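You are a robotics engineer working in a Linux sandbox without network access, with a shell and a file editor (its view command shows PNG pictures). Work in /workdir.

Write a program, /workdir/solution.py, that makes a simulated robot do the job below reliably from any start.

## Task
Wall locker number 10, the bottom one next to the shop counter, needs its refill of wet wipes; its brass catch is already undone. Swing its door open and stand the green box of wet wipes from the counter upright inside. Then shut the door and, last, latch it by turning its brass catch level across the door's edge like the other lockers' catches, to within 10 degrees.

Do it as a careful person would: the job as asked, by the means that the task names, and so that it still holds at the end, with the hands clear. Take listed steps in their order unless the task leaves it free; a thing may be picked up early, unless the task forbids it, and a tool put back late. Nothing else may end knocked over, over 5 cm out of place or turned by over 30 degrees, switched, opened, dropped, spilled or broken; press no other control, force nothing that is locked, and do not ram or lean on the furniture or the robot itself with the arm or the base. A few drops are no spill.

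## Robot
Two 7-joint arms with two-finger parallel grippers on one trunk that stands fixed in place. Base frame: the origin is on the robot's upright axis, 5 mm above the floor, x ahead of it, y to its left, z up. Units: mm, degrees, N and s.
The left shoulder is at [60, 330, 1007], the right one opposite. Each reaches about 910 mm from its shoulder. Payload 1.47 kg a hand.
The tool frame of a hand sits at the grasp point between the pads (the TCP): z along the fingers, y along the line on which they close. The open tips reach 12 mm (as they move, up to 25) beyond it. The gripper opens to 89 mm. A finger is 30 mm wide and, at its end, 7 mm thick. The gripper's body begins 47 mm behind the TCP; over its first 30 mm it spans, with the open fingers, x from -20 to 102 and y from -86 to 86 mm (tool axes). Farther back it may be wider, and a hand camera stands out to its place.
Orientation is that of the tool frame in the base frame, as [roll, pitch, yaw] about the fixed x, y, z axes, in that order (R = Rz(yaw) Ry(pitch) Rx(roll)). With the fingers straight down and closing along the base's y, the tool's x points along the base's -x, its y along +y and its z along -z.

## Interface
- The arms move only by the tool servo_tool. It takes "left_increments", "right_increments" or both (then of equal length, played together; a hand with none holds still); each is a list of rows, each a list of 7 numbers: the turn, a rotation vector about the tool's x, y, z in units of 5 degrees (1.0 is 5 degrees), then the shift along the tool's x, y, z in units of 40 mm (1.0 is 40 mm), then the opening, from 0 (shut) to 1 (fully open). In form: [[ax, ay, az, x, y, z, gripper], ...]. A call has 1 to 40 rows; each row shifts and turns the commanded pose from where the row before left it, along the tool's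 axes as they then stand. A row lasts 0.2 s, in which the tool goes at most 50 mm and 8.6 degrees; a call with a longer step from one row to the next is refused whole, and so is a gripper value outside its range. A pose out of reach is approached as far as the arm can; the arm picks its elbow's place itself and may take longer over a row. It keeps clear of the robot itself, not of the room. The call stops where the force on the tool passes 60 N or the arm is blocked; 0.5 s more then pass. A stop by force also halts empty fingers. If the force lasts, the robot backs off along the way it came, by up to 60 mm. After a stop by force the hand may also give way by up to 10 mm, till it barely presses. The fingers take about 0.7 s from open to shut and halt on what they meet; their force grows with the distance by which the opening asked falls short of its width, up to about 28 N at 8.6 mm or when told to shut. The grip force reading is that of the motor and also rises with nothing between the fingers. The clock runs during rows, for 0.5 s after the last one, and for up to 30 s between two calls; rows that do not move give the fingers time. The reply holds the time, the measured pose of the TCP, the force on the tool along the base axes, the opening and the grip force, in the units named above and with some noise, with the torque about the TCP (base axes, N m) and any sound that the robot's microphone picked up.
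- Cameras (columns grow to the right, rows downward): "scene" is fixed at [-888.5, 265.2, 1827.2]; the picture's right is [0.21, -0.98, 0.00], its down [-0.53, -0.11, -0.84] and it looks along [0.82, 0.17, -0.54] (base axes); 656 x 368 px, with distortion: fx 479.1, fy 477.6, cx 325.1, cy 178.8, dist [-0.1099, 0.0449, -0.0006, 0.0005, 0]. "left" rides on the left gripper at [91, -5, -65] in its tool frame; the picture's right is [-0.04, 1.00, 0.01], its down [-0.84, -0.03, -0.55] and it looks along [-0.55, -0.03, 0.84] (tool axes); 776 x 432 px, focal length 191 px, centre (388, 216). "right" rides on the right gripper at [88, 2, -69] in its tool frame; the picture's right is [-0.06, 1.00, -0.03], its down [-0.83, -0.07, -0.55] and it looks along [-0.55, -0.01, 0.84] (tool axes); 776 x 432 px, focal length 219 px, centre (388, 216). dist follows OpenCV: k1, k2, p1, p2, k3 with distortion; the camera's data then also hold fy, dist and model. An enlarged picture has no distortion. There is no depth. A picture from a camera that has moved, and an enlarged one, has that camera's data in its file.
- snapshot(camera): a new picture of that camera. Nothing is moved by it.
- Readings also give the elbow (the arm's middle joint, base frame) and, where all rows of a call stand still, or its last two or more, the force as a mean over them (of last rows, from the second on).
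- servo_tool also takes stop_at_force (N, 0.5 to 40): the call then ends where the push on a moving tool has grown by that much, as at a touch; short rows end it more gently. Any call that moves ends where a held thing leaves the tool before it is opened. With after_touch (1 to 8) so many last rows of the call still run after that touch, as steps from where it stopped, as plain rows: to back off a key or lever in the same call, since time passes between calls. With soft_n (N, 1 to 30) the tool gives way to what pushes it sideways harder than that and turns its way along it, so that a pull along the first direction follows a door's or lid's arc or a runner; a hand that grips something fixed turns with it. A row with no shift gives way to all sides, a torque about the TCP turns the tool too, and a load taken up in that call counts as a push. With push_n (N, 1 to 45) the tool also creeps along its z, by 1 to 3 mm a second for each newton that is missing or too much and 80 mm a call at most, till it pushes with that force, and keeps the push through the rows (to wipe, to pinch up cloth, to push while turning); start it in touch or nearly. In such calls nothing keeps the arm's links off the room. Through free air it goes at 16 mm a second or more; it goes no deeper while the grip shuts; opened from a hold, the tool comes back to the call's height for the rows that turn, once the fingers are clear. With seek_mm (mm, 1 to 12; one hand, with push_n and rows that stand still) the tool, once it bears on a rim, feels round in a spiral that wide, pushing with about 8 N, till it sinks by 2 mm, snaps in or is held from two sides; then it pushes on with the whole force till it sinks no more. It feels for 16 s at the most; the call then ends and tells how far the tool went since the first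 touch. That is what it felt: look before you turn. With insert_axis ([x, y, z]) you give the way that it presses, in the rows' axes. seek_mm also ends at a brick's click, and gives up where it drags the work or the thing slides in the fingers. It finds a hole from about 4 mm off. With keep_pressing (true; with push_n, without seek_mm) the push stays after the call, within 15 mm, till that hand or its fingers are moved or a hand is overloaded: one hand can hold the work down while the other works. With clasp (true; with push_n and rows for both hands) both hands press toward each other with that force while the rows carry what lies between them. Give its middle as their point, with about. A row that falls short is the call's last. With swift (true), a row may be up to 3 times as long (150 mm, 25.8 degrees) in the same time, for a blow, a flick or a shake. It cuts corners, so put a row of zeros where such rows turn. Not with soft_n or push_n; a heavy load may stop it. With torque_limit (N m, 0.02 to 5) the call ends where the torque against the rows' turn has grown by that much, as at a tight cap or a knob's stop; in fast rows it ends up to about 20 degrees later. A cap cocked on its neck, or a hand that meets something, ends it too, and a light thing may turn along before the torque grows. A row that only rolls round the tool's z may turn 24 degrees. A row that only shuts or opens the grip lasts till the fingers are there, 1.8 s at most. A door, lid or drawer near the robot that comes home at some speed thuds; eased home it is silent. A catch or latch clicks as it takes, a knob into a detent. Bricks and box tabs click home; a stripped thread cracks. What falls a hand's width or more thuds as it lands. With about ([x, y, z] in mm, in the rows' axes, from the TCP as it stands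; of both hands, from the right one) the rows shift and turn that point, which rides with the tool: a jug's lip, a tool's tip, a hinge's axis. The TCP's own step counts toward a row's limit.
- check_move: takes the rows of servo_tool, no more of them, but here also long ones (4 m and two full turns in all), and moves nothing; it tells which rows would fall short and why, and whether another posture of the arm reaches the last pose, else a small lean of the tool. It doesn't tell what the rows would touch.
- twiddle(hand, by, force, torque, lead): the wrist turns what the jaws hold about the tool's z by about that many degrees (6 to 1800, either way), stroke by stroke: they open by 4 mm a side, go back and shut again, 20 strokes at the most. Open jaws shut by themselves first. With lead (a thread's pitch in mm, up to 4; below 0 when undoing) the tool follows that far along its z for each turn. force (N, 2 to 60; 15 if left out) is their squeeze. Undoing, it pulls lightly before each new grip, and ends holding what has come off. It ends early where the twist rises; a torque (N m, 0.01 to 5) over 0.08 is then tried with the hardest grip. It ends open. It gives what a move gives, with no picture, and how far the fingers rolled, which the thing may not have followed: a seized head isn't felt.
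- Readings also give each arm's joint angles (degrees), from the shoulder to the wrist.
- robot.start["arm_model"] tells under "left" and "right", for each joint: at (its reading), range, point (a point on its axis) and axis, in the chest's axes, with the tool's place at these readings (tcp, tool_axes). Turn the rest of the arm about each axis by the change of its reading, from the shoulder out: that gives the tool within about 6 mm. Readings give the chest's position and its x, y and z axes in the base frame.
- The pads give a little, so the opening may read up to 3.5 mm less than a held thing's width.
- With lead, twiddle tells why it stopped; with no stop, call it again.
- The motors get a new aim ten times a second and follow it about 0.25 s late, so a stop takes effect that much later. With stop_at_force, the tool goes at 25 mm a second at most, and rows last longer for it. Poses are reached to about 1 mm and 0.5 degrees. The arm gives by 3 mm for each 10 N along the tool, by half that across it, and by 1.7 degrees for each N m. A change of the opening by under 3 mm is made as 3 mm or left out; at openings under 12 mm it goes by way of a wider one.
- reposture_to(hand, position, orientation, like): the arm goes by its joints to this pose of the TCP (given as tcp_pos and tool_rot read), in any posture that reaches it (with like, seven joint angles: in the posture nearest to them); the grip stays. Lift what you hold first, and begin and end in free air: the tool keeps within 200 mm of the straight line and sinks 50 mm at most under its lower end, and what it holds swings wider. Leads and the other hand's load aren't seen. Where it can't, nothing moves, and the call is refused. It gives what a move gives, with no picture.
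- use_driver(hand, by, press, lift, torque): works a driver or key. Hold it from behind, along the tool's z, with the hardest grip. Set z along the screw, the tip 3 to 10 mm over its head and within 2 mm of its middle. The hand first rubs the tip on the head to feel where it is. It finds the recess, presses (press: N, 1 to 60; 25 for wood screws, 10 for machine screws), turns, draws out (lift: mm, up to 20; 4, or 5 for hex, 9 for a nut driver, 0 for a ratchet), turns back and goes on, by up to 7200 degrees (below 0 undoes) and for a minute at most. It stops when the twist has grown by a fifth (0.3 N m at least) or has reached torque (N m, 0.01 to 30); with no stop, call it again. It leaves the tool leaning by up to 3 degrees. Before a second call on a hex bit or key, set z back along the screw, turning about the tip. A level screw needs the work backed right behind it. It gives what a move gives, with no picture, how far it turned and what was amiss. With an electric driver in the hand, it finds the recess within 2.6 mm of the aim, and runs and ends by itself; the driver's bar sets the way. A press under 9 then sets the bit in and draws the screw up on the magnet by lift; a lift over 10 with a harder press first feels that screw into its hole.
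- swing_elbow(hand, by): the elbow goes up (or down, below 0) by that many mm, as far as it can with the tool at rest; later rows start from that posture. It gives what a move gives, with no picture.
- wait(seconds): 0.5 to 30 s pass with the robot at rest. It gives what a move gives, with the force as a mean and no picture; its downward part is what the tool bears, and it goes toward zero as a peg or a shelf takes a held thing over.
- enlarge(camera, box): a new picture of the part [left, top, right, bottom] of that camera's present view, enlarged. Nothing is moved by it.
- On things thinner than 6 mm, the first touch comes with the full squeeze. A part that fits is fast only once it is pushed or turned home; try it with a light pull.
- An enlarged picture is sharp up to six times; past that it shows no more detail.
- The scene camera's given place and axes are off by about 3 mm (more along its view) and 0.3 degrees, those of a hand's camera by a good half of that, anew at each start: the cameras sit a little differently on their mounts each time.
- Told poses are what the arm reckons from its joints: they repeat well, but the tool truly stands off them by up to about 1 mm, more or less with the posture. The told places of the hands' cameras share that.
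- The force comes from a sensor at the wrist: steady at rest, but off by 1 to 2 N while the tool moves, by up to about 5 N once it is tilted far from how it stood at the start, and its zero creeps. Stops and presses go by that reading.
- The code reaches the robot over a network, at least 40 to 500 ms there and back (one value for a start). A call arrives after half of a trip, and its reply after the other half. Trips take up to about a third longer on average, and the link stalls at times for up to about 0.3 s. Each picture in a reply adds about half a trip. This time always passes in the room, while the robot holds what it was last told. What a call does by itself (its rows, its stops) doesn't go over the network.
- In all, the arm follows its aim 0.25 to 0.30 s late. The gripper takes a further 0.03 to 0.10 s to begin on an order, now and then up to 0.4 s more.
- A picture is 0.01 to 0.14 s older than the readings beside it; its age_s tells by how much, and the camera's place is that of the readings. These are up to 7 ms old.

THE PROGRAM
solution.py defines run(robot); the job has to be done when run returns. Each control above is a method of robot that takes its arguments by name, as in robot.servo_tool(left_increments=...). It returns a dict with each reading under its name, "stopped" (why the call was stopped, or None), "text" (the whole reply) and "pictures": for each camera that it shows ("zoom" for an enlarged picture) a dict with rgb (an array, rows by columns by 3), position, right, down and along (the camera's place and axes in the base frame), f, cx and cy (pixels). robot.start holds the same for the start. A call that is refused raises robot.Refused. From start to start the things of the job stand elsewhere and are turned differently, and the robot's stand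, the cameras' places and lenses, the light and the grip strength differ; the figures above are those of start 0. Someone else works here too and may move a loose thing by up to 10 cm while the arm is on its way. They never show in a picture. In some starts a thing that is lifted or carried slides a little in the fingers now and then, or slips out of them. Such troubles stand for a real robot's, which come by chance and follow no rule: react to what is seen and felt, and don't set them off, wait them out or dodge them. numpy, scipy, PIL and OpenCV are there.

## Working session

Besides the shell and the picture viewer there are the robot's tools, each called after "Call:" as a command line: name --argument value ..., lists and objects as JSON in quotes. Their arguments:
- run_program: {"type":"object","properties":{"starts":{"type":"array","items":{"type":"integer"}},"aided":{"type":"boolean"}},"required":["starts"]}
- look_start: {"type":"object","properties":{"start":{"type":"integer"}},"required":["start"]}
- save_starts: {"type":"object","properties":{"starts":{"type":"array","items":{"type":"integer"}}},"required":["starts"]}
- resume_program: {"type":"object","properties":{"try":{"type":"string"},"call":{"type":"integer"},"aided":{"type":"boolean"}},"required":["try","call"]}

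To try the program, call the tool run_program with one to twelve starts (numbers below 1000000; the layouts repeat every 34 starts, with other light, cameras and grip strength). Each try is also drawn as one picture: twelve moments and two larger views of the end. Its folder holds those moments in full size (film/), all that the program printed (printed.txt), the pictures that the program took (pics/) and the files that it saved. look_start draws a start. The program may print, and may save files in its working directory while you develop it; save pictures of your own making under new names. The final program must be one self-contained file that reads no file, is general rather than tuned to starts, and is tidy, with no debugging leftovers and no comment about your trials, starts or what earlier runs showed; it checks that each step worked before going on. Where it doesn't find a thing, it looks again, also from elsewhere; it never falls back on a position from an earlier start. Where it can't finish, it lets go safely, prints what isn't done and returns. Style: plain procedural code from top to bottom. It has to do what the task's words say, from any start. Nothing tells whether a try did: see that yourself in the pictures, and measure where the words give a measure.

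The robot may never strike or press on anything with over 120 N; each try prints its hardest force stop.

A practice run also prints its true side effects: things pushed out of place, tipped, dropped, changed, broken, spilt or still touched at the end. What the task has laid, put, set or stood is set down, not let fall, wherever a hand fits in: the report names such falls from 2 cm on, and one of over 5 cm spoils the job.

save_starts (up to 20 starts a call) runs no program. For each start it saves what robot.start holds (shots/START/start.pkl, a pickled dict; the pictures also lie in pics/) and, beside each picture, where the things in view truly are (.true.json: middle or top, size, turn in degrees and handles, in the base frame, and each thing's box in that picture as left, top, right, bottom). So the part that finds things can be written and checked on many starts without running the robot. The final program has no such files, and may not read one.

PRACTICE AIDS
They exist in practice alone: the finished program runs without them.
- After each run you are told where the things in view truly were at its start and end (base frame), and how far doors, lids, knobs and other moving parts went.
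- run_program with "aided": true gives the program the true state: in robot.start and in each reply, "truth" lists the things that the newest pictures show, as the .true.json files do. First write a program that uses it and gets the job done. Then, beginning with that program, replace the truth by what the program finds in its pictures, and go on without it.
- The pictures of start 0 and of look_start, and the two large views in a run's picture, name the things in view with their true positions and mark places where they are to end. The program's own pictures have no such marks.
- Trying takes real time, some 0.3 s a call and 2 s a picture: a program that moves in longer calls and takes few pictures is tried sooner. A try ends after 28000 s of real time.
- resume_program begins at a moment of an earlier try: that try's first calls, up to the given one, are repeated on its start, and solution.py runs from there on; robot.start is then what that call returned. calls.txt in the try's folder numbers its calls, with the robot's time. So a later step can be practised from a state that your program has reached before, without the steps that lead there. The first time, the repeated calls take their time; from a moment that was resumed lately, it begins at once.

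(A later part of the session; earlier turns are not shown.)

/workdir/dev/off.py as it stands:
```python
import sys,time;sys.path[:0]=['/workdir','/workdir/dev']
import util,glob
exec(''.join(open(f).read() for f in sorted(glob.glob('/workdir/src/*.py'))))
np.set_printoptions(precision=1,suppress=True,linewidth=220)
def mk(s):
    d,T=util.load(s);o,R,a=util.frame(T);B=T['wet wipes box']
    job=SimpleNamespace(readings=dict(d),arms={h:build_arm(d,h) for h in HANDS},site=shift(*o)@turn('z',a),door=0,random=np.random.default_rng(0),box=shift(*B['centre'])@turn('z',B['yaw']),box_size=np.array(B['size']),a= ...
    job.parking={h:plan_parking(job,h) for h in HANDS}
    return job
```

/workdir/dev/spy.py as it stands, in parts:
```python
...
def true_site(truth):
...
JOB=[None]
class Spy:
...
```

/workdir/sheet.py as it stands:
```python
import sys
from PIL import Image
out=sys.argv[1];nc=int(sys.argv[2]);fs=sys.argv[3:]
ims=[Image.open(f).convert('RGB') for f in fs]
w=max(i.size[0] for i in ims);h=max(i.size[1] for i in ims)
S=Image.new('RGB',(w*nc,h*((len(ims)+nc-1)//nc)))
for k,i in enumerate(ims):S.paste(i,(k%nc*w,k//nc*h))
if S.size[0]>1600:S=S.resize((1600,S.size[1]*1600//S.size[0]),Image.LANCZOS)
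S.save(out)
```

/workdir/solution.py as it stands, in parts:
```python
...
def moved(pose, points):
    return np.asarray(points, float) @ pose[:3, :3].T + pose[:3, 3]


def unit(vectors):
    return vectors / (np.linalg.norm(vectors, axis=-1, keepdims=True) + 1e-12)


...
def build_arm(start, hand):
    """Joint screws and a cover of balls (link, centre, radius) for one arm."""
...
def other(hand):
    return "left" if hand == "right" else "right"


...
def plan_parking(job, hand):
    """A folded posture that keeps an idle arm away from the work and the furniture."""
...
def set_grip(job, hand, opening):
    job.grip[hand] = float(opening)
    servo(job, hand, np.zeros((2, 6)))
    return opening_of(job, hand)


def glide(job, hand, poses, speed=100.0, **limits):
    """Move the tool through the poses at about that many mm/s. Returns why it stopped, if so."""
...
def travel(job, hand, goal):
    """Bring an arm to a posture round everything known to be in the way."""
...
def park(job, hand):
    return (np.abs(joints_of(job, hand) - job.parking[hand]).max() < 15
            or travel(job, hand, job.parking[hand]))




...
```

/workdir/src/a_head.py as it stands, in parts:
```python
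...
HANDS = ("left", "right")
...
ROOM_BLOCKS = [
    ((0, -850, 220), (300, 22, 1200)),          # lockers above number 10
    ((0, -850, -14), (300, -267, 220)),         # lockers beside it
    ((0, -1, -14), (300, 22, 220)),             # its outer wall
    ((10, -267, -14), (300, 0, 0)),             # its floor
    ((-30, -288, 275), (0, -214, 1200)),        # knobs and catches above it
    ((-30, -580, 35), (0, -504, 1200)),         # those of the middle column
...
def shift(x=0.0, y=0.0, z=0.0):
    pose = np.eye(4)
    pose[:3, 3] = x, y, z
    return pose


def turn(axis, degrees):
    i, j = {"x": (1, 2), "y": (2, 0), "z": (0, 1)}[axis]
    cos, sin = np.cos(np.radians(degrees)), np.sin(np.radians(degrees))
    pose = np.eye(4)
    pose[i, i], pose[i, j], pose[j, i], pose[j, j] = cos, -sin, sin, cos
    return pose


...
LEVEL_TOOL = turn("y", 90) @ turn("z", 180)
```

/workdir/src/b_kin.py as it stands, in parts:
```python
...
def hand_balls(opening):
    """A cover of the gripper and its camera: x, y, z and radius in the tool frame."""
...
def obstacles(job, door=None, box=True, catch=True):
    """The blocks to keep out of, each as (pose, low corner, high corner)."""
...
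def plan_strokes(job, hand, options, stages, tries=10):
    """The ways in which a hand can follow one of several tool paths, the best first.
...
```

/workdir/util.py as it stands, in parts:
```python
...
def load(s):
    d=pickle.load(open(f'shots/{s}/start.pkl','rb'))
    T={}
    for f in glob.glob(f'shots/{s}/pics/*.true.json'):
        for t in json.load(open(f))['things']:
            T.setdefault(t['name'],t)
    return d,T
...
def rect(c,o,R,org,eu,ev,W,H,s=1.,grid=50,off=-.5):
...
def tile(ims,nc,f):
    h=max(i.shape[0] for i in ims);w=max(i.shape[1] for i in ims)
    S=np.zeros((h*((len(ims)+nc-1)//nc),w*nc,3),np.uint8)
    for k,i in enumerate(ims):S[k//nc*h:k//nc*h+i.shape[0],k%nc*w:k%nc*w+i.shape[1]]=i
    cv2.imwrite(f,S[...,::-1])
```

```bash
cd /workdir/runs/006_start4; sed -n '1,1p;15,102p' printed.txt | cut -c1-200 | grep -v True; ls pics | grep png | tr '\n' ' '
```

```text
left (270, -25, 25)
  #1 repos r t2 dev 1 p[-185.8 -433.8  260. ] q[  48  -27  -23   83  -12  122 -137] F[-0.3  0.3  0.2] T[-4 -4 -1] w88.9/0.1 door=0.0 catch=90.0
  #2 repos r t3 dev 1 p[-145.4 -499.8  275.6] q[  22  -26  -18   80  -10  124 -137] F[-0.2  0.2 -0.1] T[-3 -3  0] w88.9/0.1 door=0.0 catch=90.0
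  #3 repos r t5 dev 2 p[-124.2 -566.7  287.8] q[  -4  -24  -12   76   -7  126 -137] F[-0.   0.1  0.2] T[-1  0  1] w88.9/0.0 door=0.0 catch=90.0
  #4 repos r t6 dev 3 p[-119.  -633.8  296.8] q[ -30  -22   -7   73   -4  128 -136] F[ 0.1 -0.2  0.1] T[3 3 0] w88.9/0.1 door=0.0 catch=90.0
  #5 repos r t8 dev 5 p[-128.5 -698.4  302.6] q[ -55  -20   -2   70   -1  130 -135] F[-0.1  0.1 -0.2] T[0 0 0] w88.9/0.2 door=0.0 catch=90.0
  #6 servo l t9 n2 p[-449.7 -187.4  240.6] q[  38   -6    8   71    1  115 -133] F[ 0.2 -0.1 -0.1] T[1 4 0] w49.9/0.0 door=0.0 catch=90.0
  #7 repos l t11 dev 3 p[-365.9 -296.1  211.3] q[  38    1    9   75   27   99 -118] F[-0.4 -0.4 -0.2] T[ 2 -8  3] w49.9/0.0 door=0.0 catch=90.0
  #8 repos l t12 dev 6 p[-288.2 -361.6  221.2] q[  36    8    9   80   53   83 -104] F[-0.6 -0.6 -0.4] T[ -1 -10   9] w49.9/0.0 door=0.0 catch=90.0
  #9 repos l t14 dev 1 p[-197.1 -353.7  226. ] q[ 29  15  18  84  78  67 -88] F[-0.3 -1.8 -1.1] T[-11 -10  13] w49.9/0.0 door=0.0 catch=90.0
  #10 repos l t15 dev 2 p[-113.6 -284.9  176.2] q[ 26  21  20  89 105  51 -73] F[-0.1 -1.8 -1.5] T[-20 -18  16] w49.9/0.1 door=0.0 catch=90.0
  #11 repos l t17 dev 0 p[ -76.3 -202.6   49.8] q[ 22  28  25  94 130  34 -58] F[ 0.1 -1.4 -1.3] T[-12 -21  16] w49.9/0.1 door=0.0 catch=90.0
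  #12 snapshot {'camera': 'left'}
  #13 servo l t20 n5 p[ -35.2 -220.6   49. ] q[ 27  36  24  81 127  29 -57] F[ 0.3 -1.8 -2.2] T[-18 -33  20] w49.9/0.0 door=0.0 catch=90.0
  #14 servo l t22 n2 p[ -34.9 -220.7   50.6] q[ 27  36  24  81 127  29 -57] F[-1.3 -1.8  0.4] T[-8 -4 23] w21.8/28.1 door=0.0 catch=90.0
  #15 snapshot {'camera': 'left'}
  #16 enlarge {'camera': 'left', 'box': [309, 225, 503, 333]}
  #17 snapshot {'camera': 'scene'}
  #18 enlarge {'camera': 'scene', 'box': [234, 105, 343, 166]}
  #19 servo l t24 n2 p[ -41.3 -220.    50.6] q[ 26  35  25  83 126  30 -56] F[ 0.4 -1.1  1.2] T[ -3 -21  11] w21.8/27.7 door=1.7 catch=90.0
  #20 servo l t26 n2 p[ -48.9 -218.8   50.5] q[ 25  34  25  85 126  32 -56] F[ 0.6 -1.1  2.3] T[ -3 -10  12] w21.8/28.1 door=3.6 catch=90.0
  #21 servo l t27 n2 p[ -56.  -217.4   50.5] q[ 24  33  25  87 126  33 -55] F[ 0.9 -1.   3.4] T[ 15 -15  16] w21.8/27.9 door=5.5 catch=90.0
  #22 servo l t28 n3 p[ -75.8 -212.6   50.6] q[ 21  29  26  93 123  37 -53] F[ 1.  -1.7  1.9] T[ -37 -106   15] w21.8/27.9 door=10.5 catch=90.0
  #23 servo l t30 n5 p[-115.1 -196.6   50.6] q[ 16  23  25 102 117  45 -49] F[ 0.8 -1.3  3.3] T[-42 -75  15] w21.8/28.5 door=21.3 catch=90.0
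  #24 servo l t32 n5 p[-150.7 -173.6   50.5] q[ 11  19  24 108 111  54 -45] F[ 0.6 -1.9  4.6] T[-30  18  10] w21.8/27.4 door=31.8 catch=90.0
  #25 servo l t34 n5 p[-181.8 -144.3   50.4] q[  6  17  22 111 104  63 -42] F[ 0.9 -1.5  4.1] T[-50 -28   3] w21.8/28.1 door=42.6 catch=90.0
  #26 servo l t36 n5 p[-206.  -111.    50.7] q[  2  18  19 109  96  72 -39] F[-1.  -3.8  5. ] T[-34 -16  -6] w21.8/27.9 door=52.8 catch=90.0
  #27 servo l t38 n5 p[-225.2  -70.1   50.5] q[ -2  22  17 105  89  80 -36] F[-4.2 -4.5  5.1] T[-39 -15  -4] w21.8/27.7 door=64.0 catch=90.0
  #28 servo l t39 n5 p[-236.1  -28.2   50.6] q[ -4  28  15  96  83  88 -33] F[-9.1 -3.9  5.6] T[-39 -35 -20] w21.8/27.7 door=74.8 catch=90.0
  #29 servo l t41 n5 p[-239.1   16.8   50.6] q[ -6  36  13  83  78  96 -29] F[-10.7  -2.7   6.2] T[-26  -9 -18] w21.8/27.6 door=85.9 catch=90.0
  #30 snapshot {'camera': 'left'}
  #31 enlarge {'camera': 'left', 'box': [308, 220, 502, 328]}
  #32 snapshot {'camera': 'scene'}
  #33 enlarge {'camera': 'scene', 'box': [241, 203, 372, 276]}
  #34 servo l t45 n2 p[-239.2   17.2   50.7] q[ -6  36  13  83  78  96 -29] F[-0.5 -1.5 -1.2] T[-17 -14  15] w49.9/0.1 door=86.0 catch=90.0
  #35 servo l t46 n3 p[-253.3   49.1   47.1] q[ -9  39  12  80  76  99 -27] F[-0.3 -1.8 -1.1] T[-16 -14  15] w49.9/0.2 door=86.0 catch=90.0
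  #36 servo l t48 n2 p[-253.3   49.1   47.1] q[ -9  39  12  80  76  99 -27] F[-0.3 -1.8 -1.1] T[-16 -14  15] w88.9/0.1 door=86.0 catch=90.0
  #37 repos l t49 dev 0 p[-206.1   61.5   64.2] q[ -4  32  12  78  68  79 -40] F[-0.4 -1.6 -1.4] T[-11 -19  17] w88.9/0.1 door=86.0 catch=90.0
  #38 repos l t51 dev 2 p[-173.4   87.4  127.4] q[  3  24  10  77  60  59 -52] F[-0.1 -1.5 -1.6] T[ -6 -23  14] w88.9/0.1 door=86.0 catch=90.0
  #39 repos l t52 dev 3 p[-164.   104.6  240.7] q[  9  17   9  75  52  40 -64] F[ 0.1 -1.3 -1.5] T[  1 -23  15] w88.9/0.0 door=86.0 catch=90.0
  #40 repos l t54 dev 2 p[-153.6 -197.6  325.4] q[ 24   7  21  80  39  32 -87] F[ 0.4 -1.3 -1.4] T[ -4 -20  13] w88.9/0.0 door=86.0 catch=90.0
  #41 repos l t56 dev 3 p[-112.3 -140.7  209.2] q[ 23  13  21  89  43  20 -82] F[ 0.3 -1.8 -1.6] T[  0 -20  18] w88.9/0.0 door=86.0 catch=90.0
  #42 snapshot {'camera': 'left'}
  #43 repos l t59 dev 1 p[-116.5 -141.7  206.1] q[ 28  12  16  90  14  18 -99] F[ 0.2 -1.2 -1.6] T[  4 -20  13] w88.9/0.1 door=86.0 catch=90.0
  #44 repos l t61 dev 0 p[-119.6 -150.9  204.4] q[  32   10   12   93  -16   14 -116] F[ 0.2 -0.9 -1.3] T[  4 -17  10] w88.9/0.1 door=86.0 catch=90.0
  #45 repos l t63 dev 1 p[-124.4 -169.5  199.8] q[  36    9    9   95  -46   12 -133] F[ 0.4 -1.2 -1.6] T[  8 -20  14] w88.9/0.0 door=86.0 catch=90.0
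  #46 snapshot {'camera': 'left'}
  #47 repos l t65 dev 1 p[-141.9 -156.9  191.5] q[  32    6   12  100  -26   13 -127] F[ 0.7 -1.1 -1.5] T[  7 -17  12] w88.9/0.1 door=86.0 catch=90.0
  #48 repos l t66 dev 1 p[-161.5 -149.1  178. ] q[  30    3   14  104   -5   15 -120] F[ 0.4 -0.7 -1.7] T[  4 -19   6] w88.9/0.0 door=86.0 catch=90.0
  #49 snapshot {'camera': 'left'}
  #50 repos l t69 dev 1 p[-181.5  -73.6  269.1] q[  26    0   11   95    8   23 -103] F[ 0.2 -1.2 -1.5] T[  6 -20  13] w88.9/0.2 door=86.0 catch=90.0
  #51 repos l t70 dev 2 p[-222.6  -22.3  364. ] q[ 22  -3   7  85  22  32 -85] F[ 0.3 -1.1 -1.7] T[  5 -23  13] w88.9/0.0 door=86.0 catch=90.0
  #52 repos l t72 dev 2 p[-228.5  155.6  123.8] q[ 14  10   1  97  27  27 -92] F[ 0.1 -0.5 -1.6] T[  8 -13   5] w88.9/0.1 door=86.0 catch=90.0
  #53 snapshot {'camera': 'left'}
  #54 servo l t74 n2 p[-228.2  155.1  126. ] q[ 14  10   1  97  26  27 -91] F[ 0.1 -0.8 -1.1] T[  9 -13   6] w49.9/0.2 door=86.0 catch=90.0
  #55 repos l t76 dev 1 p[-230.4  116.5   21. ] q[  5  19   6  91  43  51 -70] F[ 0.4 -0.6 -1.3] T[ -1 -10   3] w49.9/0.1 door=86.0 catch=90.0
  #56 repos l t77 dev 0 p[-236.    64.5   -2.3] q[ -2  29  10  86  59  75 -49] F[-0.6 -1.  -0.8] T[ -5 -15  12] w49.9/0.0 door=86.0 catch=90.0
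  #57 repos l t79 dev 1 p[-258.1   48.8   49.7] q[-11  38  15  81  75  98 -28] F[-0.1 -1.3 -1.2] T[-16 -12   8] w49.9/0.1 door=86.0 catch=90.0
  #58 servo l t81 n4 p[-236.8   14.4   50.4] q[ -8  37  17  83  76  94 -28] F[-0.5 -1.3 -1. ] T[-16 -11  13] w49.9/0.0 door=86.0 catch=90.0
  #59 servo l t83 n2 p[-236.6   14.4   50.6] q[ -8  37  17  83  76  94 -28] F[-0.5 -1.3  0.1] T[-10  -7  13] w21.4/27.5 door=86.0 catch=90.0
  #60 servo l t85 n6 p[-234.2  -27.3   50.6] q[ -7  28  19  97  82  86 -33] F[ 0.2 -0.4  2.2] T[-21 -11  36] w21.4/27.7 door=75.8 catch=90.0
  #61 servo l t88 n10 p[-205.8 -108.4   50.6] q[ -2  19  23 110  96  71 -39] F[1.  0.  2.8] T[-52 -11  29] w21.4/28.0 door=54.2 catch=90.0
  #62 servo l t91 n10 p[-151.1 -173.2   50.6] q[  7  20  28 108 110  53 -46] F[ 0.  -0.1  3.2] T[-30 -36  44] w21.4/27.4 door=32.9 catch=90.0
  #63 servo l t94 n10 p[ -77.  -212.8   50.4] q[ 18  30  29  93 123  36 -54] F[-0.1  1.   4.4] T[ 4  1 38] w21.4/27.9 door=11.8 catch=90.0
  #64 servo l t96 n6 p[ -55.7 -218.5   50.5] q[ 21  34  29  87 124  32 -55] F[-1.  -0.6  2.4] T[-26 -62  41] w21.4/27.7 door=6.2 catch=90.0
  #65 servo l t97 n2 p[ -49.3 -220.    50.7] q[ 22  34  28  85 126  30 -57] F[-0.9 -1.2  4.4] T[-12 -22  40] w21.4/28.3 door=4.5 catch=90.0
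  #66 servo l t98 n2 p[ -42.1 -220.9   50.9] q[ 24  36  28  83 126  29 -58] F[-0.5 -2.5  4.9] T[-23 -13  26] w21.4/27.7 door=2.7 catch=90.0
  #67 servo l t99 n2 p[ -31.5 -222.3   50.6] q[ 25  38  28  79 126  28 -58] F[ 4.8 -2.6  6.1] T[-17 -38  34] w21.4/28.0 door=0.1 catch=90.0 heard: click
  #68 servo l t100 n1 p[ -35.9 -221.9   50.4] q[ 24  37  28  81 127  28 -58] F[ 1.8 -2.6  5.6] T[ -2 -23   5] w21.4/28.3 door=1.2 catch=90.0
  #69 servo l t102 n1 p[ -31.9 -222.3   50.8] q[ 25  38  28  80 127  28 -58] F[ 9.7 -4.7  5.4] T[-27 -47  25] w21.4/28.4 door=0.1 catch=90.0
  #70 servo l t102 n1 p[ -31.8 -222.3   50.8] q[ 25  38  28  80 127  28 -58] F[ 7.7 -5.2  6.5] T[-19 -23  27] w21.4/28.2 door=0.1 catch=90.0
  #71 servo l t105 n2 p[ -31.4 -222.3   50.9] q[ 25  38  28  79 127  28 -58] F[-0.1 -1.8 -1.8] T[-15 -28  22] w49.9/0.0 door=0.0 catch=90.0
  #72 servo l t107 n4 p[ -79.6 -198.8   42. ] q[ 19  28  28  94 129  33 -59] F[-0.1 -1.8 -1.5] T[-13 -26  21] w49.9/0.1 door=0.0 catch=90.0
left 1 [[ 68.  31. -13.  97.  20. -38.  -9.]
 [ 67.  40. -14.  83.  20. -32.  -8.]
 [ 63.  40.  -8.  82.  22. -33.   1.]
 [ 60.  40.  -2.  82.  24. -33.  10.]
 [ 56.  40.   4.  81.  26. -34.  20.]
 [ 53.  40.  10.  80.  28. -35.  30.]
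 [ 50.  41.  16.  80.  29. -36.  40.]
 [ 46.  42.  22.  79.  30. -37.  50.]
 [ 42.  34.  26.  92.  28. -42.  54.]]
000_left.png 000_right.png 000_scene.png 014_left.png 018_left.png 019_zoom.png 020_scene.png 021_zoom.png 036_left.png 037_zoom.png 038_scene.png 039_zoom.png 050_left.png 055_left.png 058_left.png 064_left.png 096_left.png 097_zoom.png 100_left.png 101_zoom.png 112_left.png 113_zoom.png 
```

```bash
cd /workdir/runs/006_start4/pics; python3 /workdir/sheet.py /workdir/pics/a.png 2 019_zoom.png 037_zoom.png 050_left.png 055_left.png 058_left.png 064_left.png 101_zoom.png 113_zoom.png
```

```text
(no output)
```

View /workdir/pics/a.png

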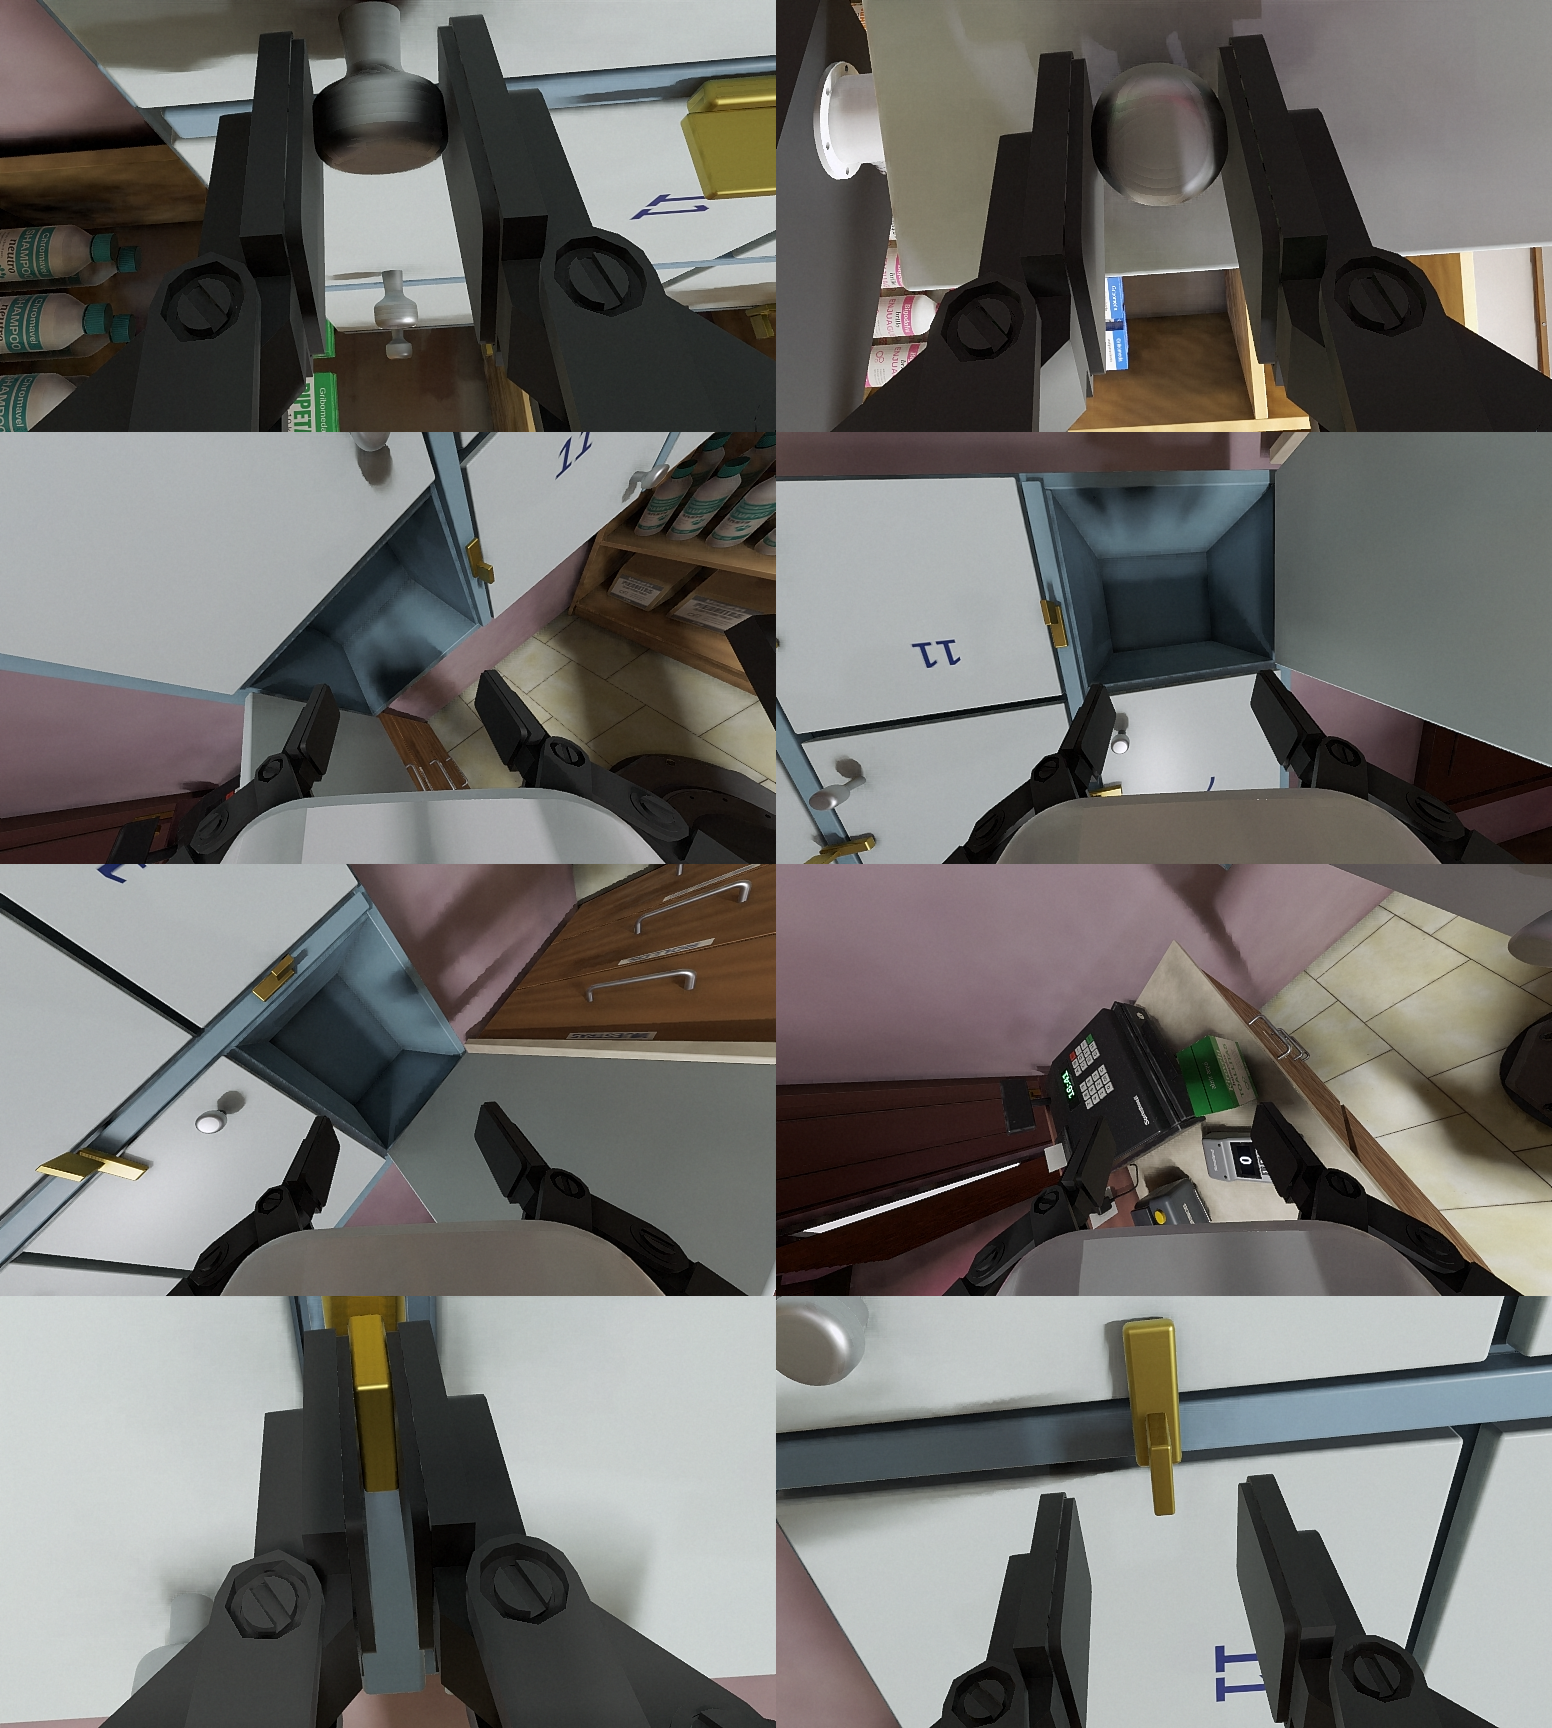

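```bash
cd /workdir; cat > dev/m1.py <<'E'
from off import *
import pickle
from util import rect,tile,project
S=np.load('runs/006_start4/site.npy');o=S[:3,3];R=S[:3,:3]
L=lambda n:list(pickle.load(open(f'runs/006_start4/c{n:03d}.pkl','rb'))['pictures'].values())[0]
def br(c): return dict(c,rgb=(255*(c['rgb']/255.)**.6).astype(np.uint8))
ims=[rect(br(L(n)),o,R,[12,40,260],[0,-1,0],[0,0,-1],360,300,1.6,20) for n in (42,46,49)]
ims+=[rect(br(L(n)),o,R,[320,40,5],[0,-1,0],[-1,0,0],360,340,1.4,20) for n in (42,46,49)]
tile(ims,3,'pics/a.png')
for n in (42,46,49):print(R.T@(L(n)['position']-o))
E
python3 dev/m1.py
```

```text
[-152.  -172.6  306.3]
[-217.5 -187.6  144.9]
[-239.1 -225.9  171.1]
```

View /workdir/pics/a.png

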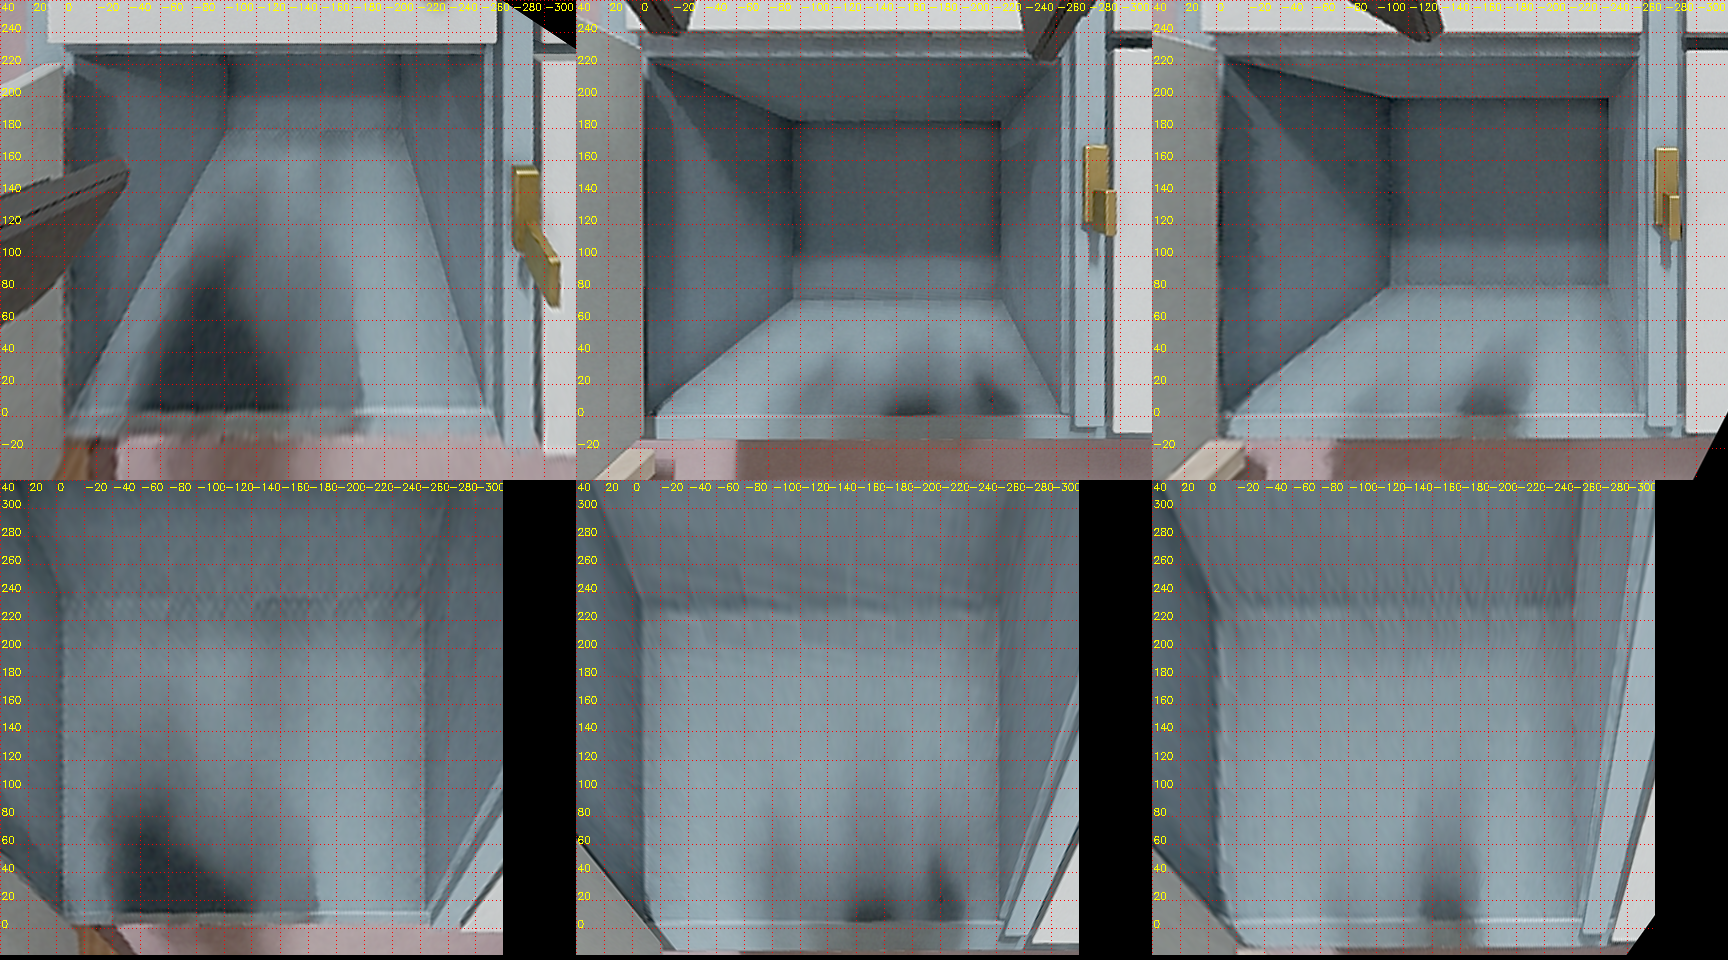

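```bash
cd /workdir; python3 - <<'E'
s=open('src/a_head.py').read()
s=s.replace('''    ((0, -850, 220), (300, 22, 1200)),          # lockers above number 10
    ((0, -850, -14), (300, -267, 220)),         # lockers beside it
    ((0, -1, -14), (300, 22, 220)),             # its outer wall
    ((10, -267, -14), (300, 0, 0)),             # its floor
''','''    ((0, -850, 222), (300, 22, 1200)),          # lockers above number 10
    ((0, -850, -14), (300, -262, 222)),         # lockers beside it
    ((0, -4, -14), (300, 22, 222)),             # its outer wall
    ((10, -262, -14), (300, -4, 0)),            # its floor
''')
open('src/a_head.py','w').write(s)
E
cat > dev/t2.py <<'E'
from off import *
def grasps(size,pitches):
    G=[];I=[]
    for end in (0,180):
        for pitch in pitches:
            for roll in (0,180):
                for below in (22,36,50,64):
                    c,s=np.cos(np.radians(pitch)),np.sin(np.radians(pitch))
                    inward=min((39-min(below*s,(39*s+35*c)*s))/max(c,1e-3),size[0]/2)
                    if inward<10 or below*s>39: continue
                    G.append(turn('z',end)@shift(inward-size[0]/2,0,size[2]/2-below)@turn('y',pitch)@LEVEL_TOOL@turn('z',roll));I.append((end,pitch,roll,below,round(inward)))
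    return G,I
for s in range(34):
    job=mk(s);t=time.time();out=[];sz=job.box_size
    G,I=grasps(sz,(0,10,20,30,45,60,75,90))
    for h in HANDS:
        res={}
        for door in (0,85):
            o=[([job.box@g@shift(z=-70),job.box@g@shift(z=-35),job.box@g,shift(z=25)@job.box@g],0) for g in G]
            bl=obstacles(job,door=door,box=False)
            res[door]={p.option for p in plan_strokes(job,h,o,[(bl,hand_balls(89))]*4)}
        o=[];ix=[]
        for k,g in enumerate(G):
            if I[k][1]>30: continue
            for az in (-30,-15,0,15,30,45):
                x=12+15+sz[0]/2*np.cos(np.radians(az))+sz[1]/2*abs(np.sin(np.radians(az)))
                b=job.site@shift(x,-136+(x-5)*np.tan(np.radians(az))*.7,sz[2]/2)@turn('z',az+I[k][0])@g
                u=job.site[:3,:3]@turn('z',az)[:3,0]
                o.append(([shift(*(-u*d+(0,0,12)))@b for d in (170,130,90,45,0)]+[b]+[shift(*(-u*d))@b for d in (40,80,110)],0));ix.append(k)
        pl={ix[p.option] for p in plan_strokes(job,h,o,[(obstacles(job,door=85,box=False),hand_balls(89))]*9,tries=6)}
        out.append(f'{h[0]} shut {len(res[0])} open {len(res[85])} place {len(pl)} direct {len(pl&res[85])} early {len(pl&res[0])}')
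        if s==4 and h=='left':print(sorted(I[k] for k in pl if I[k][0]==0))
    b=np.linalg.inv(job.site)@job.box
    print(s,round(job.a),b[:2,3].round(),round((np.degrees(np.arctan2(b[1,0],b[0,0]))+45)%180-45),out,'%.1fs'%(time.time()-t))
E
OMP_NUM_THREADS=1 python3 dev/t2.py
```

```text
0 41 [-116.  212.] 29 ['l shut 25 open 21 place 17 direct 0 early 0', 'r shut 0 open 0 place 0 direct 0 early 0'] 0.4s
1 -2 [-248.  208.] 74 ['l shut 45 open 16 place 27 direct 0 early 9', 'r shut 0 open 0 place 30 direct 0 early 0'] 0.7s
2 -2 [-79. 217.] -6 ['l shut 10 open 8 place 32 direct 0 early 0', 'r shut 0 open 0 place 0 direct 0 early 0'] 0.4s
3 6 [-94. 170.] 7 ['l shut 25 open 24 place 27 direct 0 early 0', 'r shut 0 open 0 place 0 direct 0 early 0'] 0.4s
[(0, 10, 0, 64, 32), (0, 10, 180, 50, 32), (0, 10, 180, 64, 32), (0, 20, 0, 64, 25), (0, 20, 180, 36, 28), (0, 20, 180, 64, 25), (0, 30, 0, 50, 16), (0, 30, 0, 64, 16), (0, 30, 180, 50, 16), (0, 30, 180, 64, 16)]
4 -45 [-157.  212.] -15 ['l shut 2 open 2 place 22 direct 0 early 0', 'r shut 0 open 0 place 40 direct 0 early 0'] 0.6s
5 -47 [-128.  203.] 100 ['l shut 0 open 0 place 6 direct 0 early 0', 'r shut 27 open 1 place 38 direct 1 early 18'] 0.5s
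6 -92 [-16. 211.] 99 ['l shut 0 open 0 place 0 direct 0 early 0', 'r shut 3 open 0 place 30 direct 0 early 0'] 0.4s
7 3 [-238.  238.] 81 ['l shut 29 open 15 place 33 direct 0 early 3', 'r shut 0 open 0 place 0 direct 0 early 0'] 0.4s
8 -88 [-120.  220.] -7 ['l shut 0 open 0 place 0 direct 0 early 0', 'r shut 0 open 0 place 37 direct 0 early 0'] 0.3s
9 -46 [-89. 207.] 114 ['l shut 0 open 0 place 0 direct 0 early 0', 'r shut 0 open 0 place 38 direct 0 early 0'] 0.5s
10 -94 [-164.  199.] -2 ['l shut 0 open 0 place 0 direct 0 early 0', 'r shut 26 open 13 place 36 direct 0 early 0'] 0.4s
11 -46 [-129.  183.] 39 ['l shut 24 open 23 place 11 direct 2 early 2', 'r shut 18 open 0 place 38 direct 0 early 6'] 0.7s
12 -45 [-106.  195.] -27 ['l shut 0 open 0 place 0 direct 0 early 0', 'r shut 0 open 0 place 38 direct 0 early 0'] 0.5s
13 0 [-131.  207.] 79 ['l shut 47 open 12 place 26 direct 0 early 13', 'r shut 0 open 0 place 0 direct 0 early 0'] 0.4s
14 -42 [-218.  191.] 99 ['l shut 41 open 12 place 26 direct 0 early 8', 'r shut 28 open 1 place 36 direct 1 early 10'] 0.8s
15 -41 [ -5. 200.] 21 ['l shut 14 open 9 place 10 direct 2 early 1', 'r shut 0 open 0 place 30 direct 0 early 0'] 0.5s
16 -45 [-114.  209.] 83 ['l shut 0 open 0 place 0 direct 0 early 0', 'r shut 29 open 0 place 31 direct 0 early 15'] 0.5s
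17 -5 [-80. 204.] 74 ['l shut 48 open 13 place 30 direct 1 early 15', 'r shut 0 open 0 place 0 direct 0 early 0'] 0.4s
18 -41 [-13. 187.] 46 ['l shut 33 open 4 place 25 direct 0 early 12', 'r shut 31 open 0 place 35 direct 0 early 13'] 0.8s
19 4 [-121.  186.] -2 ['l shut 26 open 26 place 30 direct 0 early 0', 'r shut 0 open 0 place 0 direct 0 early 0'] 0.4s
20 -84 [-200.  211.] 110 ['l shut 0 open 0 place 0 direct 0 early 0', 'r shut 28 open 0 place 29 direct 0 early 8'] 0.4s
21 -46 [-111.  183.] 39 ['l shut 29 open 16 place 27 direct 3 early 6', 'r shut 20 open 0 place 31 direct 0 early 7'] 0.8s
22 -3 [-113.  205.] 95 ['l shut 43 open 11 place 33 direct 0 early 14', 'r shut 0 open 0 place 0 direct 0 early 0'] 0.5s
23 5 [-208.  180.] 85 ['l shut 49 open 16 place 29 direct 0 early 10', 'r shut 0 open 0 place 0 direct 0 early 0'] 0.5s
24 -87 [-226.  203.] 28 ['l shut 0 open 0 place 0 direct 0 early 0', 'r shut 15 open 15 place 30 direct 0 early 0'] 0.4s
25 -46 [-263.  279.] 88 ['l shut 21 open 12 place 25 direct 0 early 0', 'r shut 12 open 0 place 27 direct 0 early 0'] 0.8s
26 -41 [-54. 162.] 12 ['l shut 12 open 11 place 18 direct 0 early 0', 'r shut 0 open 0 place 32 direct 0 early 0'] 0.5s
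27 -48 [-189.  235.] 80 ['l shut 17 open 0 place 0 direct 0 early 0', 'r shut 16 open 0 place 30 direct 0 early 5'] 0.5s
28 -40 [-133.  227.] 128 ['l shut 10 open 10 place 28 direct 0 early 0', 'r shut 0 open 0 place 38 direct 0 early 0'] 0.8s
29 2 [-115.  198.] 59 ['l shut 41 open 14 place 35 direct 0 early 11', 'r shut 0 open 0 place 0 direct 0 early 0'] 0.5s
30 -4 [-191.  219.] 44 ['l shut 25 open 25 place 32 direct 1 early 1', 'r shut 0 open 0 place 28 direct 0 early 0'] 0.6s
31 -45 [-179.  225.] 9 ['l shut 16 open 16 place 29 direct 0 early 0', 'r shut 0 open 0 place 37 direct 0 early 0'] 0.7s
32 -40 [-51. 209.] -3 ['l shut 8 open 8 place 34 direct 0 early 0', 'r shut 0 open 0 place 39 direct 0 early 0'] 0.7s
33 -43 [-63. 213.] 14 ['l shut 8 open 8 place 38 direct 0 early 0', 'r shut 0 open 0 place 41 direct 0 early 0'] 0.6s
```

```bash
cd /workdir; cat > dev/e3.py <<'E'
def run(robot):
    robot=Spy(robot);d=robot.start;B=[t for t in d['truth'] if 'wipes' in t['name']][0]
    job=SimpleNamespace(robot=robot,readings=dict(d),arms={h:build_arm(d,h) for h in HANDS},site=true_site(d['truth']),door=0,random=np.random.default_rng(0),box=shift(*B['centre'])@turn('z',B['yaw']),box_size=np.array(B['size']),grip={h:89. for h in HANDS},load={h:np.zeros((0,4)) for h in HANDS})
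    JOB[0]=job;np.save('site.npy',job.site)
    job.parking={h:plan_parking(job,h) for h in HANDS}
    def zoom(cam,P,k):
        c=robot.snapshot(camera=cam)['pictures'][cam];dd=P-c['position'];z=dd@c['along'];u=np.array([c['cx']+c['f']*(dd@c['right'])/z,c['cy']+c['f']*(dd@c['down'])/z])
        H,W=c['rgb'].shape[:2];w,h=W/k,H/k;l=np.clip(u[0]-w/2,0,W-w);t=np.clip(u[1]-h/2,0,H-h)
        r=robot.enlarge(camera=cam,box=[int(x) for x in (l,t,l+w,t+h)]);print([t for t in r['truth'] if 'wipes' in t['name']])
    h='left'
    print(park(job,other(h)))
    for target,az,pt,dist in [((-150,290,-120),5,12,420),((-250,290,-120),75,8,400)]:
        o2=[]
        for roll in range(0,360,30):
            cam=job.site@shift(*target)@turn('z',az)@turn('y',pt)@shift(-dist)@LEVEL_TOOL@turn('z',roll)
            for up in (0,40,80):o2.append(([shift(z=up)@cam@np.linalg.inv(shift(90,0,-67)@turn('y',-23))],up/2+10*abs(np.sin(np.radians(roll)))))
        V=plan_strokes(job,h,o2,[(obstacles(job),hand_balls(89))],40)[0]
        print(travel(job,h,V.track[0]));zoom(h,moved(job.site,target),2.2)
    sc=d['pictures']['scene']['position']
    for ax in ('y','x'):
        o2=[]
        for p in [(-300,100,350),(-250,150,400),(-200,100,300)]:
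            p=moved(job.site,p);v=unit(sc-p);e=unit(np.cross(v,(0,0,1)));F=shift(*p);F[:3,:3]=np.c_[e,v,np.cross(e,v)]
            for a in range(0,360,15):o2.append(([F@turn('y',a)@turn('z',0 if ax=='y' else 90)],0))
        V=plan_strokes(job,h,o2,[(obstacles(job),hand_balls(89))],40)[0]
        print(travel(job,h,V.track[0]));zoom('scene',(V.poses[0]@shift(z=-100))[:3,3],2.3)
    sz=job.box_size
    g=turn('z',0)@shift(24-sz[0]/2,0,sz[2]/2-36)@turn('z',-15)@turn('y',30)@LEVEL_TOOL@turn('z',180)
    if (job.box[:3,0]@job.site[:3,1])<0:g=turn('z',180)@g
    P=job.box@g
    V=plan_strokes(job,h,[([P@shift(z=-65),P@shift(z=-30),P,shift(z=25)@P],0)],[(obstacles(job,box=False),hand_balls(89))]*4,100)[0]
    print(travel(job,h,V.track[0]));zoom(h,P[:3,3],2)
    glide(job,h,V.poses[:3],stop_at_force=6);zoom(h,P[:3,3],2)
    set_grip(job,h,0);robot.wait(seconds=.5);print(robot.last['left_wrist_force'],robot.last['left_torque']);zoom(h,P[:3,3],2)
    glide(job,h,V.poses[3:]);robot.wait(seconds=.5);print(robot.last['left_wrist_force'],robot.last['left_torque']);zoom('scene',P[:3,3],4)
    robot.wait(seconds=20);zoom('scene',P[:3,3],4)
    glide(job,h,[shift(z=-8)@P],30,stop_at_force=5);robot.wait(seconds=.5);print(robot.last['left_wrist_force'],robot.last['left_torque'])
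    set_grip(job,h,89);glide(job,h,V.poses[:1]);zoom(h,P[:3,3],2)
E
cat src/*.py dev/spy.py dev/e3.py > solution.py
```

```text
(no output)
```

Call:
run_program --starts '[13]' --aided true

```text
start 13: the program ran to its end; ended at 98 s after 62 calls; force stops 0; side effects: none; picture: runs/007_start13/film.png
truly, at the start (base frame, mm): locker ten door middle [690.0, 349.0, 1141.0], turned to 0.0 degrees (shut 0.0, open 88.0); wet wipes box middle [551.0, 688.0, 938.0], turned 79.0 degrees; locker ten catch middle [677.0, 205.0, 1169.0], turned to 90.0 degrees (shut 0.0, open 90.0); locker eleven catch middle [679.0, -76.0, 1160.0], turned to -0.0 degrees (shut 0.0, open 90.0); locker eight catch middle [679.0, -76.0, 1400.0], turned to -0.0 degrees (shut 0.0, open 90.0); locker eight door middle [693.0, 59.0, 1381.0], turned to 0.0 degrees (shut 0.0, open 88.0); locker eleven door middle [693.0, 59.0, 1141.0], turned to 0.0 degrees (shut 0.0, open 88.0); locker seven catch middle [677.0, 214.0, 1400.0], turned to -0.0 degrees (shut 0.0, open 90.0); locker seven door middle [690.0, 349.0, 1381.0], turned to 0.0 degrees (shut 0.0, open 88.0)
truly, at the end (base frame, mm): locker ten door middle [690.0, 349.0, 1141.0], turned to 0.0 degrees (shut 0.0, open 88.0); wet wipes box middle [554.0, 690.0, 938.0], turned 76.0 degrees; locker ten catch middle [677.0, 205.0, 1169.0], turned to 90.0 degrees (shut 0.0, open 90.0); card reader enter key middle [380.0, 671.0, 899.0], slid to -0.0 (shut 0.0, open 2.0); card reader five key middle [370.0, 705.0, 905.0], slid to -0.0 (shut 0.0, open 2.0); card reader cancel key middle [347.0, 677.0, 899.0], slid to -0.0 (shut 0.0, open 2.0); coconut cologne bottle middle [332.0, -548.0, 1279.0],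 turned -177.0 degrees; coconut cologne bottle middle [264.0, -550.0, 1279.0], turned -163.0 degrees; card reader middle [378.0, 746.0, 901.0], turned -11.0 degrees; strawberry cologne bottle middle [400.0, -547.0, 1279.0], turned -166.0 degrees; coconut cologne bottle middle [197.0, -552.0, 1279.0], turned -168.0 degrees; strawberry cologne bottle middle [469.0, -547.0, 1279.0], turned -166.0 degrees; coconut cologne bottle middle [333.0, -618.0, 1279.0], turned 168.0 degrees; coconut cologne bottle middle [200.0, -619.0, 1279.0], turned 164.0 degrees; strawberry cologne bottle middle [402.0, -617.0, 1279.0], turned -172.0 degrees; till one key middle [628.0, 903.0, 1035.0], slid to -0.0 (shut 0.0, open 2.0)
truly, parts that move: locker ten door turns from 0 (shut) to 88 (open) degrees: 0 at the start, 0 to 0 on the way, 0 at the end; locker ten catch turns from 0 (shut) to 90 (open) degrees: 90 at the start, 90 to 90 on the way, 90 at the end; locker eleven catch turns from 0 (shut) to 90 (open) degrees: -0 at the start, -0 to -0 on the way, -0 at the end; locker eight catch turns from 0 (shut) to 90 (open) degrees: -0 at the start, -0 to -0 on the way, -0 at the end; locker eight door turns from 0 (shut) to 88 (open) degrees: 0 at the start, 0 to 0 on the way, 0 at the end; locker eleven door turns from 0 (shut) to 88 (open) degrees: 0 at the start, 0 to 0 on the way, 0 at the end; locker seven catch turns from 0 (shut) to 90 (open) degrees: -0 at the start, -0 to -0 on the way, -0 at the end; locker seven door turns from 0 (shut) to 88 (open) degrees: 0 at the start, 0 to 0 on the way, 0 at the end
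 [874.0, 1002.0]}]
  #43 servo l t62 n5 p[-138.9  167.4  -64.2] q[ 40  41 -65 110 135 -16  99] F[0.  0.  0.1] T[-2  4 -4] w88.9/0.1 door=0.0 catch=90.0
  #44 snapshot {'camera': 'left'}
  #45 enlarge {'camera': 'left', 'box': [172, 173, 560, 389]}
[{'name': 'wet wipes box', 'centre': [551.0, 688.0, 938.0], 'size': [128.0, 67.0, 128.0], 'yaw': 79.0, 'tilt': 0, 'foot_top_z': [874.0, 1002.0]}]
  #46 servo l t65 n2 p[-139.3  167.   -63.6] q[ 41  41 -65 111 135 -16 100] F[-1.  -0.2  0.3] T[-10  -2 -14] w75.9/27.0 door=0.0 catch=90.0
[-0.3, 0.2, 0.4] [-0.11, -0.04, -0.1]
  #48 snapshot {'camera': 'left'}
  #49 enlarge {'camera': 'left', 'box': [171, 172, 559, 388]}
[{'name': 'wet wipes box', 'centre': [553.0, 689.0, 938.0], 'size': [128.0, 67.0, 128.0], 'yaw': 77.0, 'tilt': 0, 'foot_top_z': [874.0, 1002.0]}]
  #50 servo l t68 n2 p[-139.6  168.6  -39.5] q[ 40  37 -64 109 133 -20  97] F[-0.5 -0.3 -0.9] T[-5  2 -8] w75.9/26.1 door=0.0 catch=90.0
[-0.6, -0.1, -1.0] [-0.06, 0.01, -0.11]
  #52 snapshot {'camera': 'scene'}
  #53 enlarge {'camera': 'scene', 'box': [172, 253, 336, 345]}
[{'name': 'wet wipes box', 'centre': [553.0, 690.0, 963.0], 'size': [128.0, 67.0, 128.0], 'yaw': 77.0, 'tilt': 0, 'foot_top_z': [898.0, 1027.0]}]
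  #55 snapshot {'camera': 'scene'}
  #56 enlarge {'camera': 'scene', 'box': [172, 253, 336, 345]}
[{'name': 'wet wipes box', 'centre': [553.0, 690.0, 963.0], 'size': [128.0, 67.0, 128.0], 'yaw': 77.0, 'tilt': 0, 'foot_top_z': [898.0, 1027.0]}]
  #57 servo l t93 n6 p[-139.   168.2  -63.6] q[ 42  42 -66 111 134 -15 100] F[-0.6  0.4  0.9] T[-16  -3 -13] w75.7/25.7 door=0.0 catch=90.0 stopped in row 6 (left hand): the force on the tool changed by as much as was asked; the commanded pose now lies on the row's line, as far along as the tool got stopped in row 6 (left hand): the force on the tool changed by as much as was asked; the commanded pose now lies on the row's line, as far along as the tool got
[-0.1, 0.2, 1.0] [-0.11, -0.05, -0.06]
  #59 servo l t96 n2 p[-139.   168.2  -63.6] q[ 42  42 -66 111 134 -15 100] F[-0.5  0.3  0.4] T[ -7   2 -11] w88.9/0.1 door=0.0 catch=90.0
  #60 servo l t97 n4 p[-164.5  117.   -31.7] q[ 56  36 -74 117 134 -22 100] F[-0.6  0.1  0.1] T[ -3  -1 -12] w88.9/0.0 door=0.0 catch=90.0
  #61 snapshot {'camera': 'left'}
  #62 enlarge {'camera': 'left', 'box': [180, 102, 568, 318]}
[{'name': 'wet wipes box', 'centre': [554.0, 690.0, 938.0], 'size': [128.0, 67.0, 128.0], 'yaw': 76.0, 'tilt': 0, 'foot_top_z': [874.0, 1002.0]}]
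```

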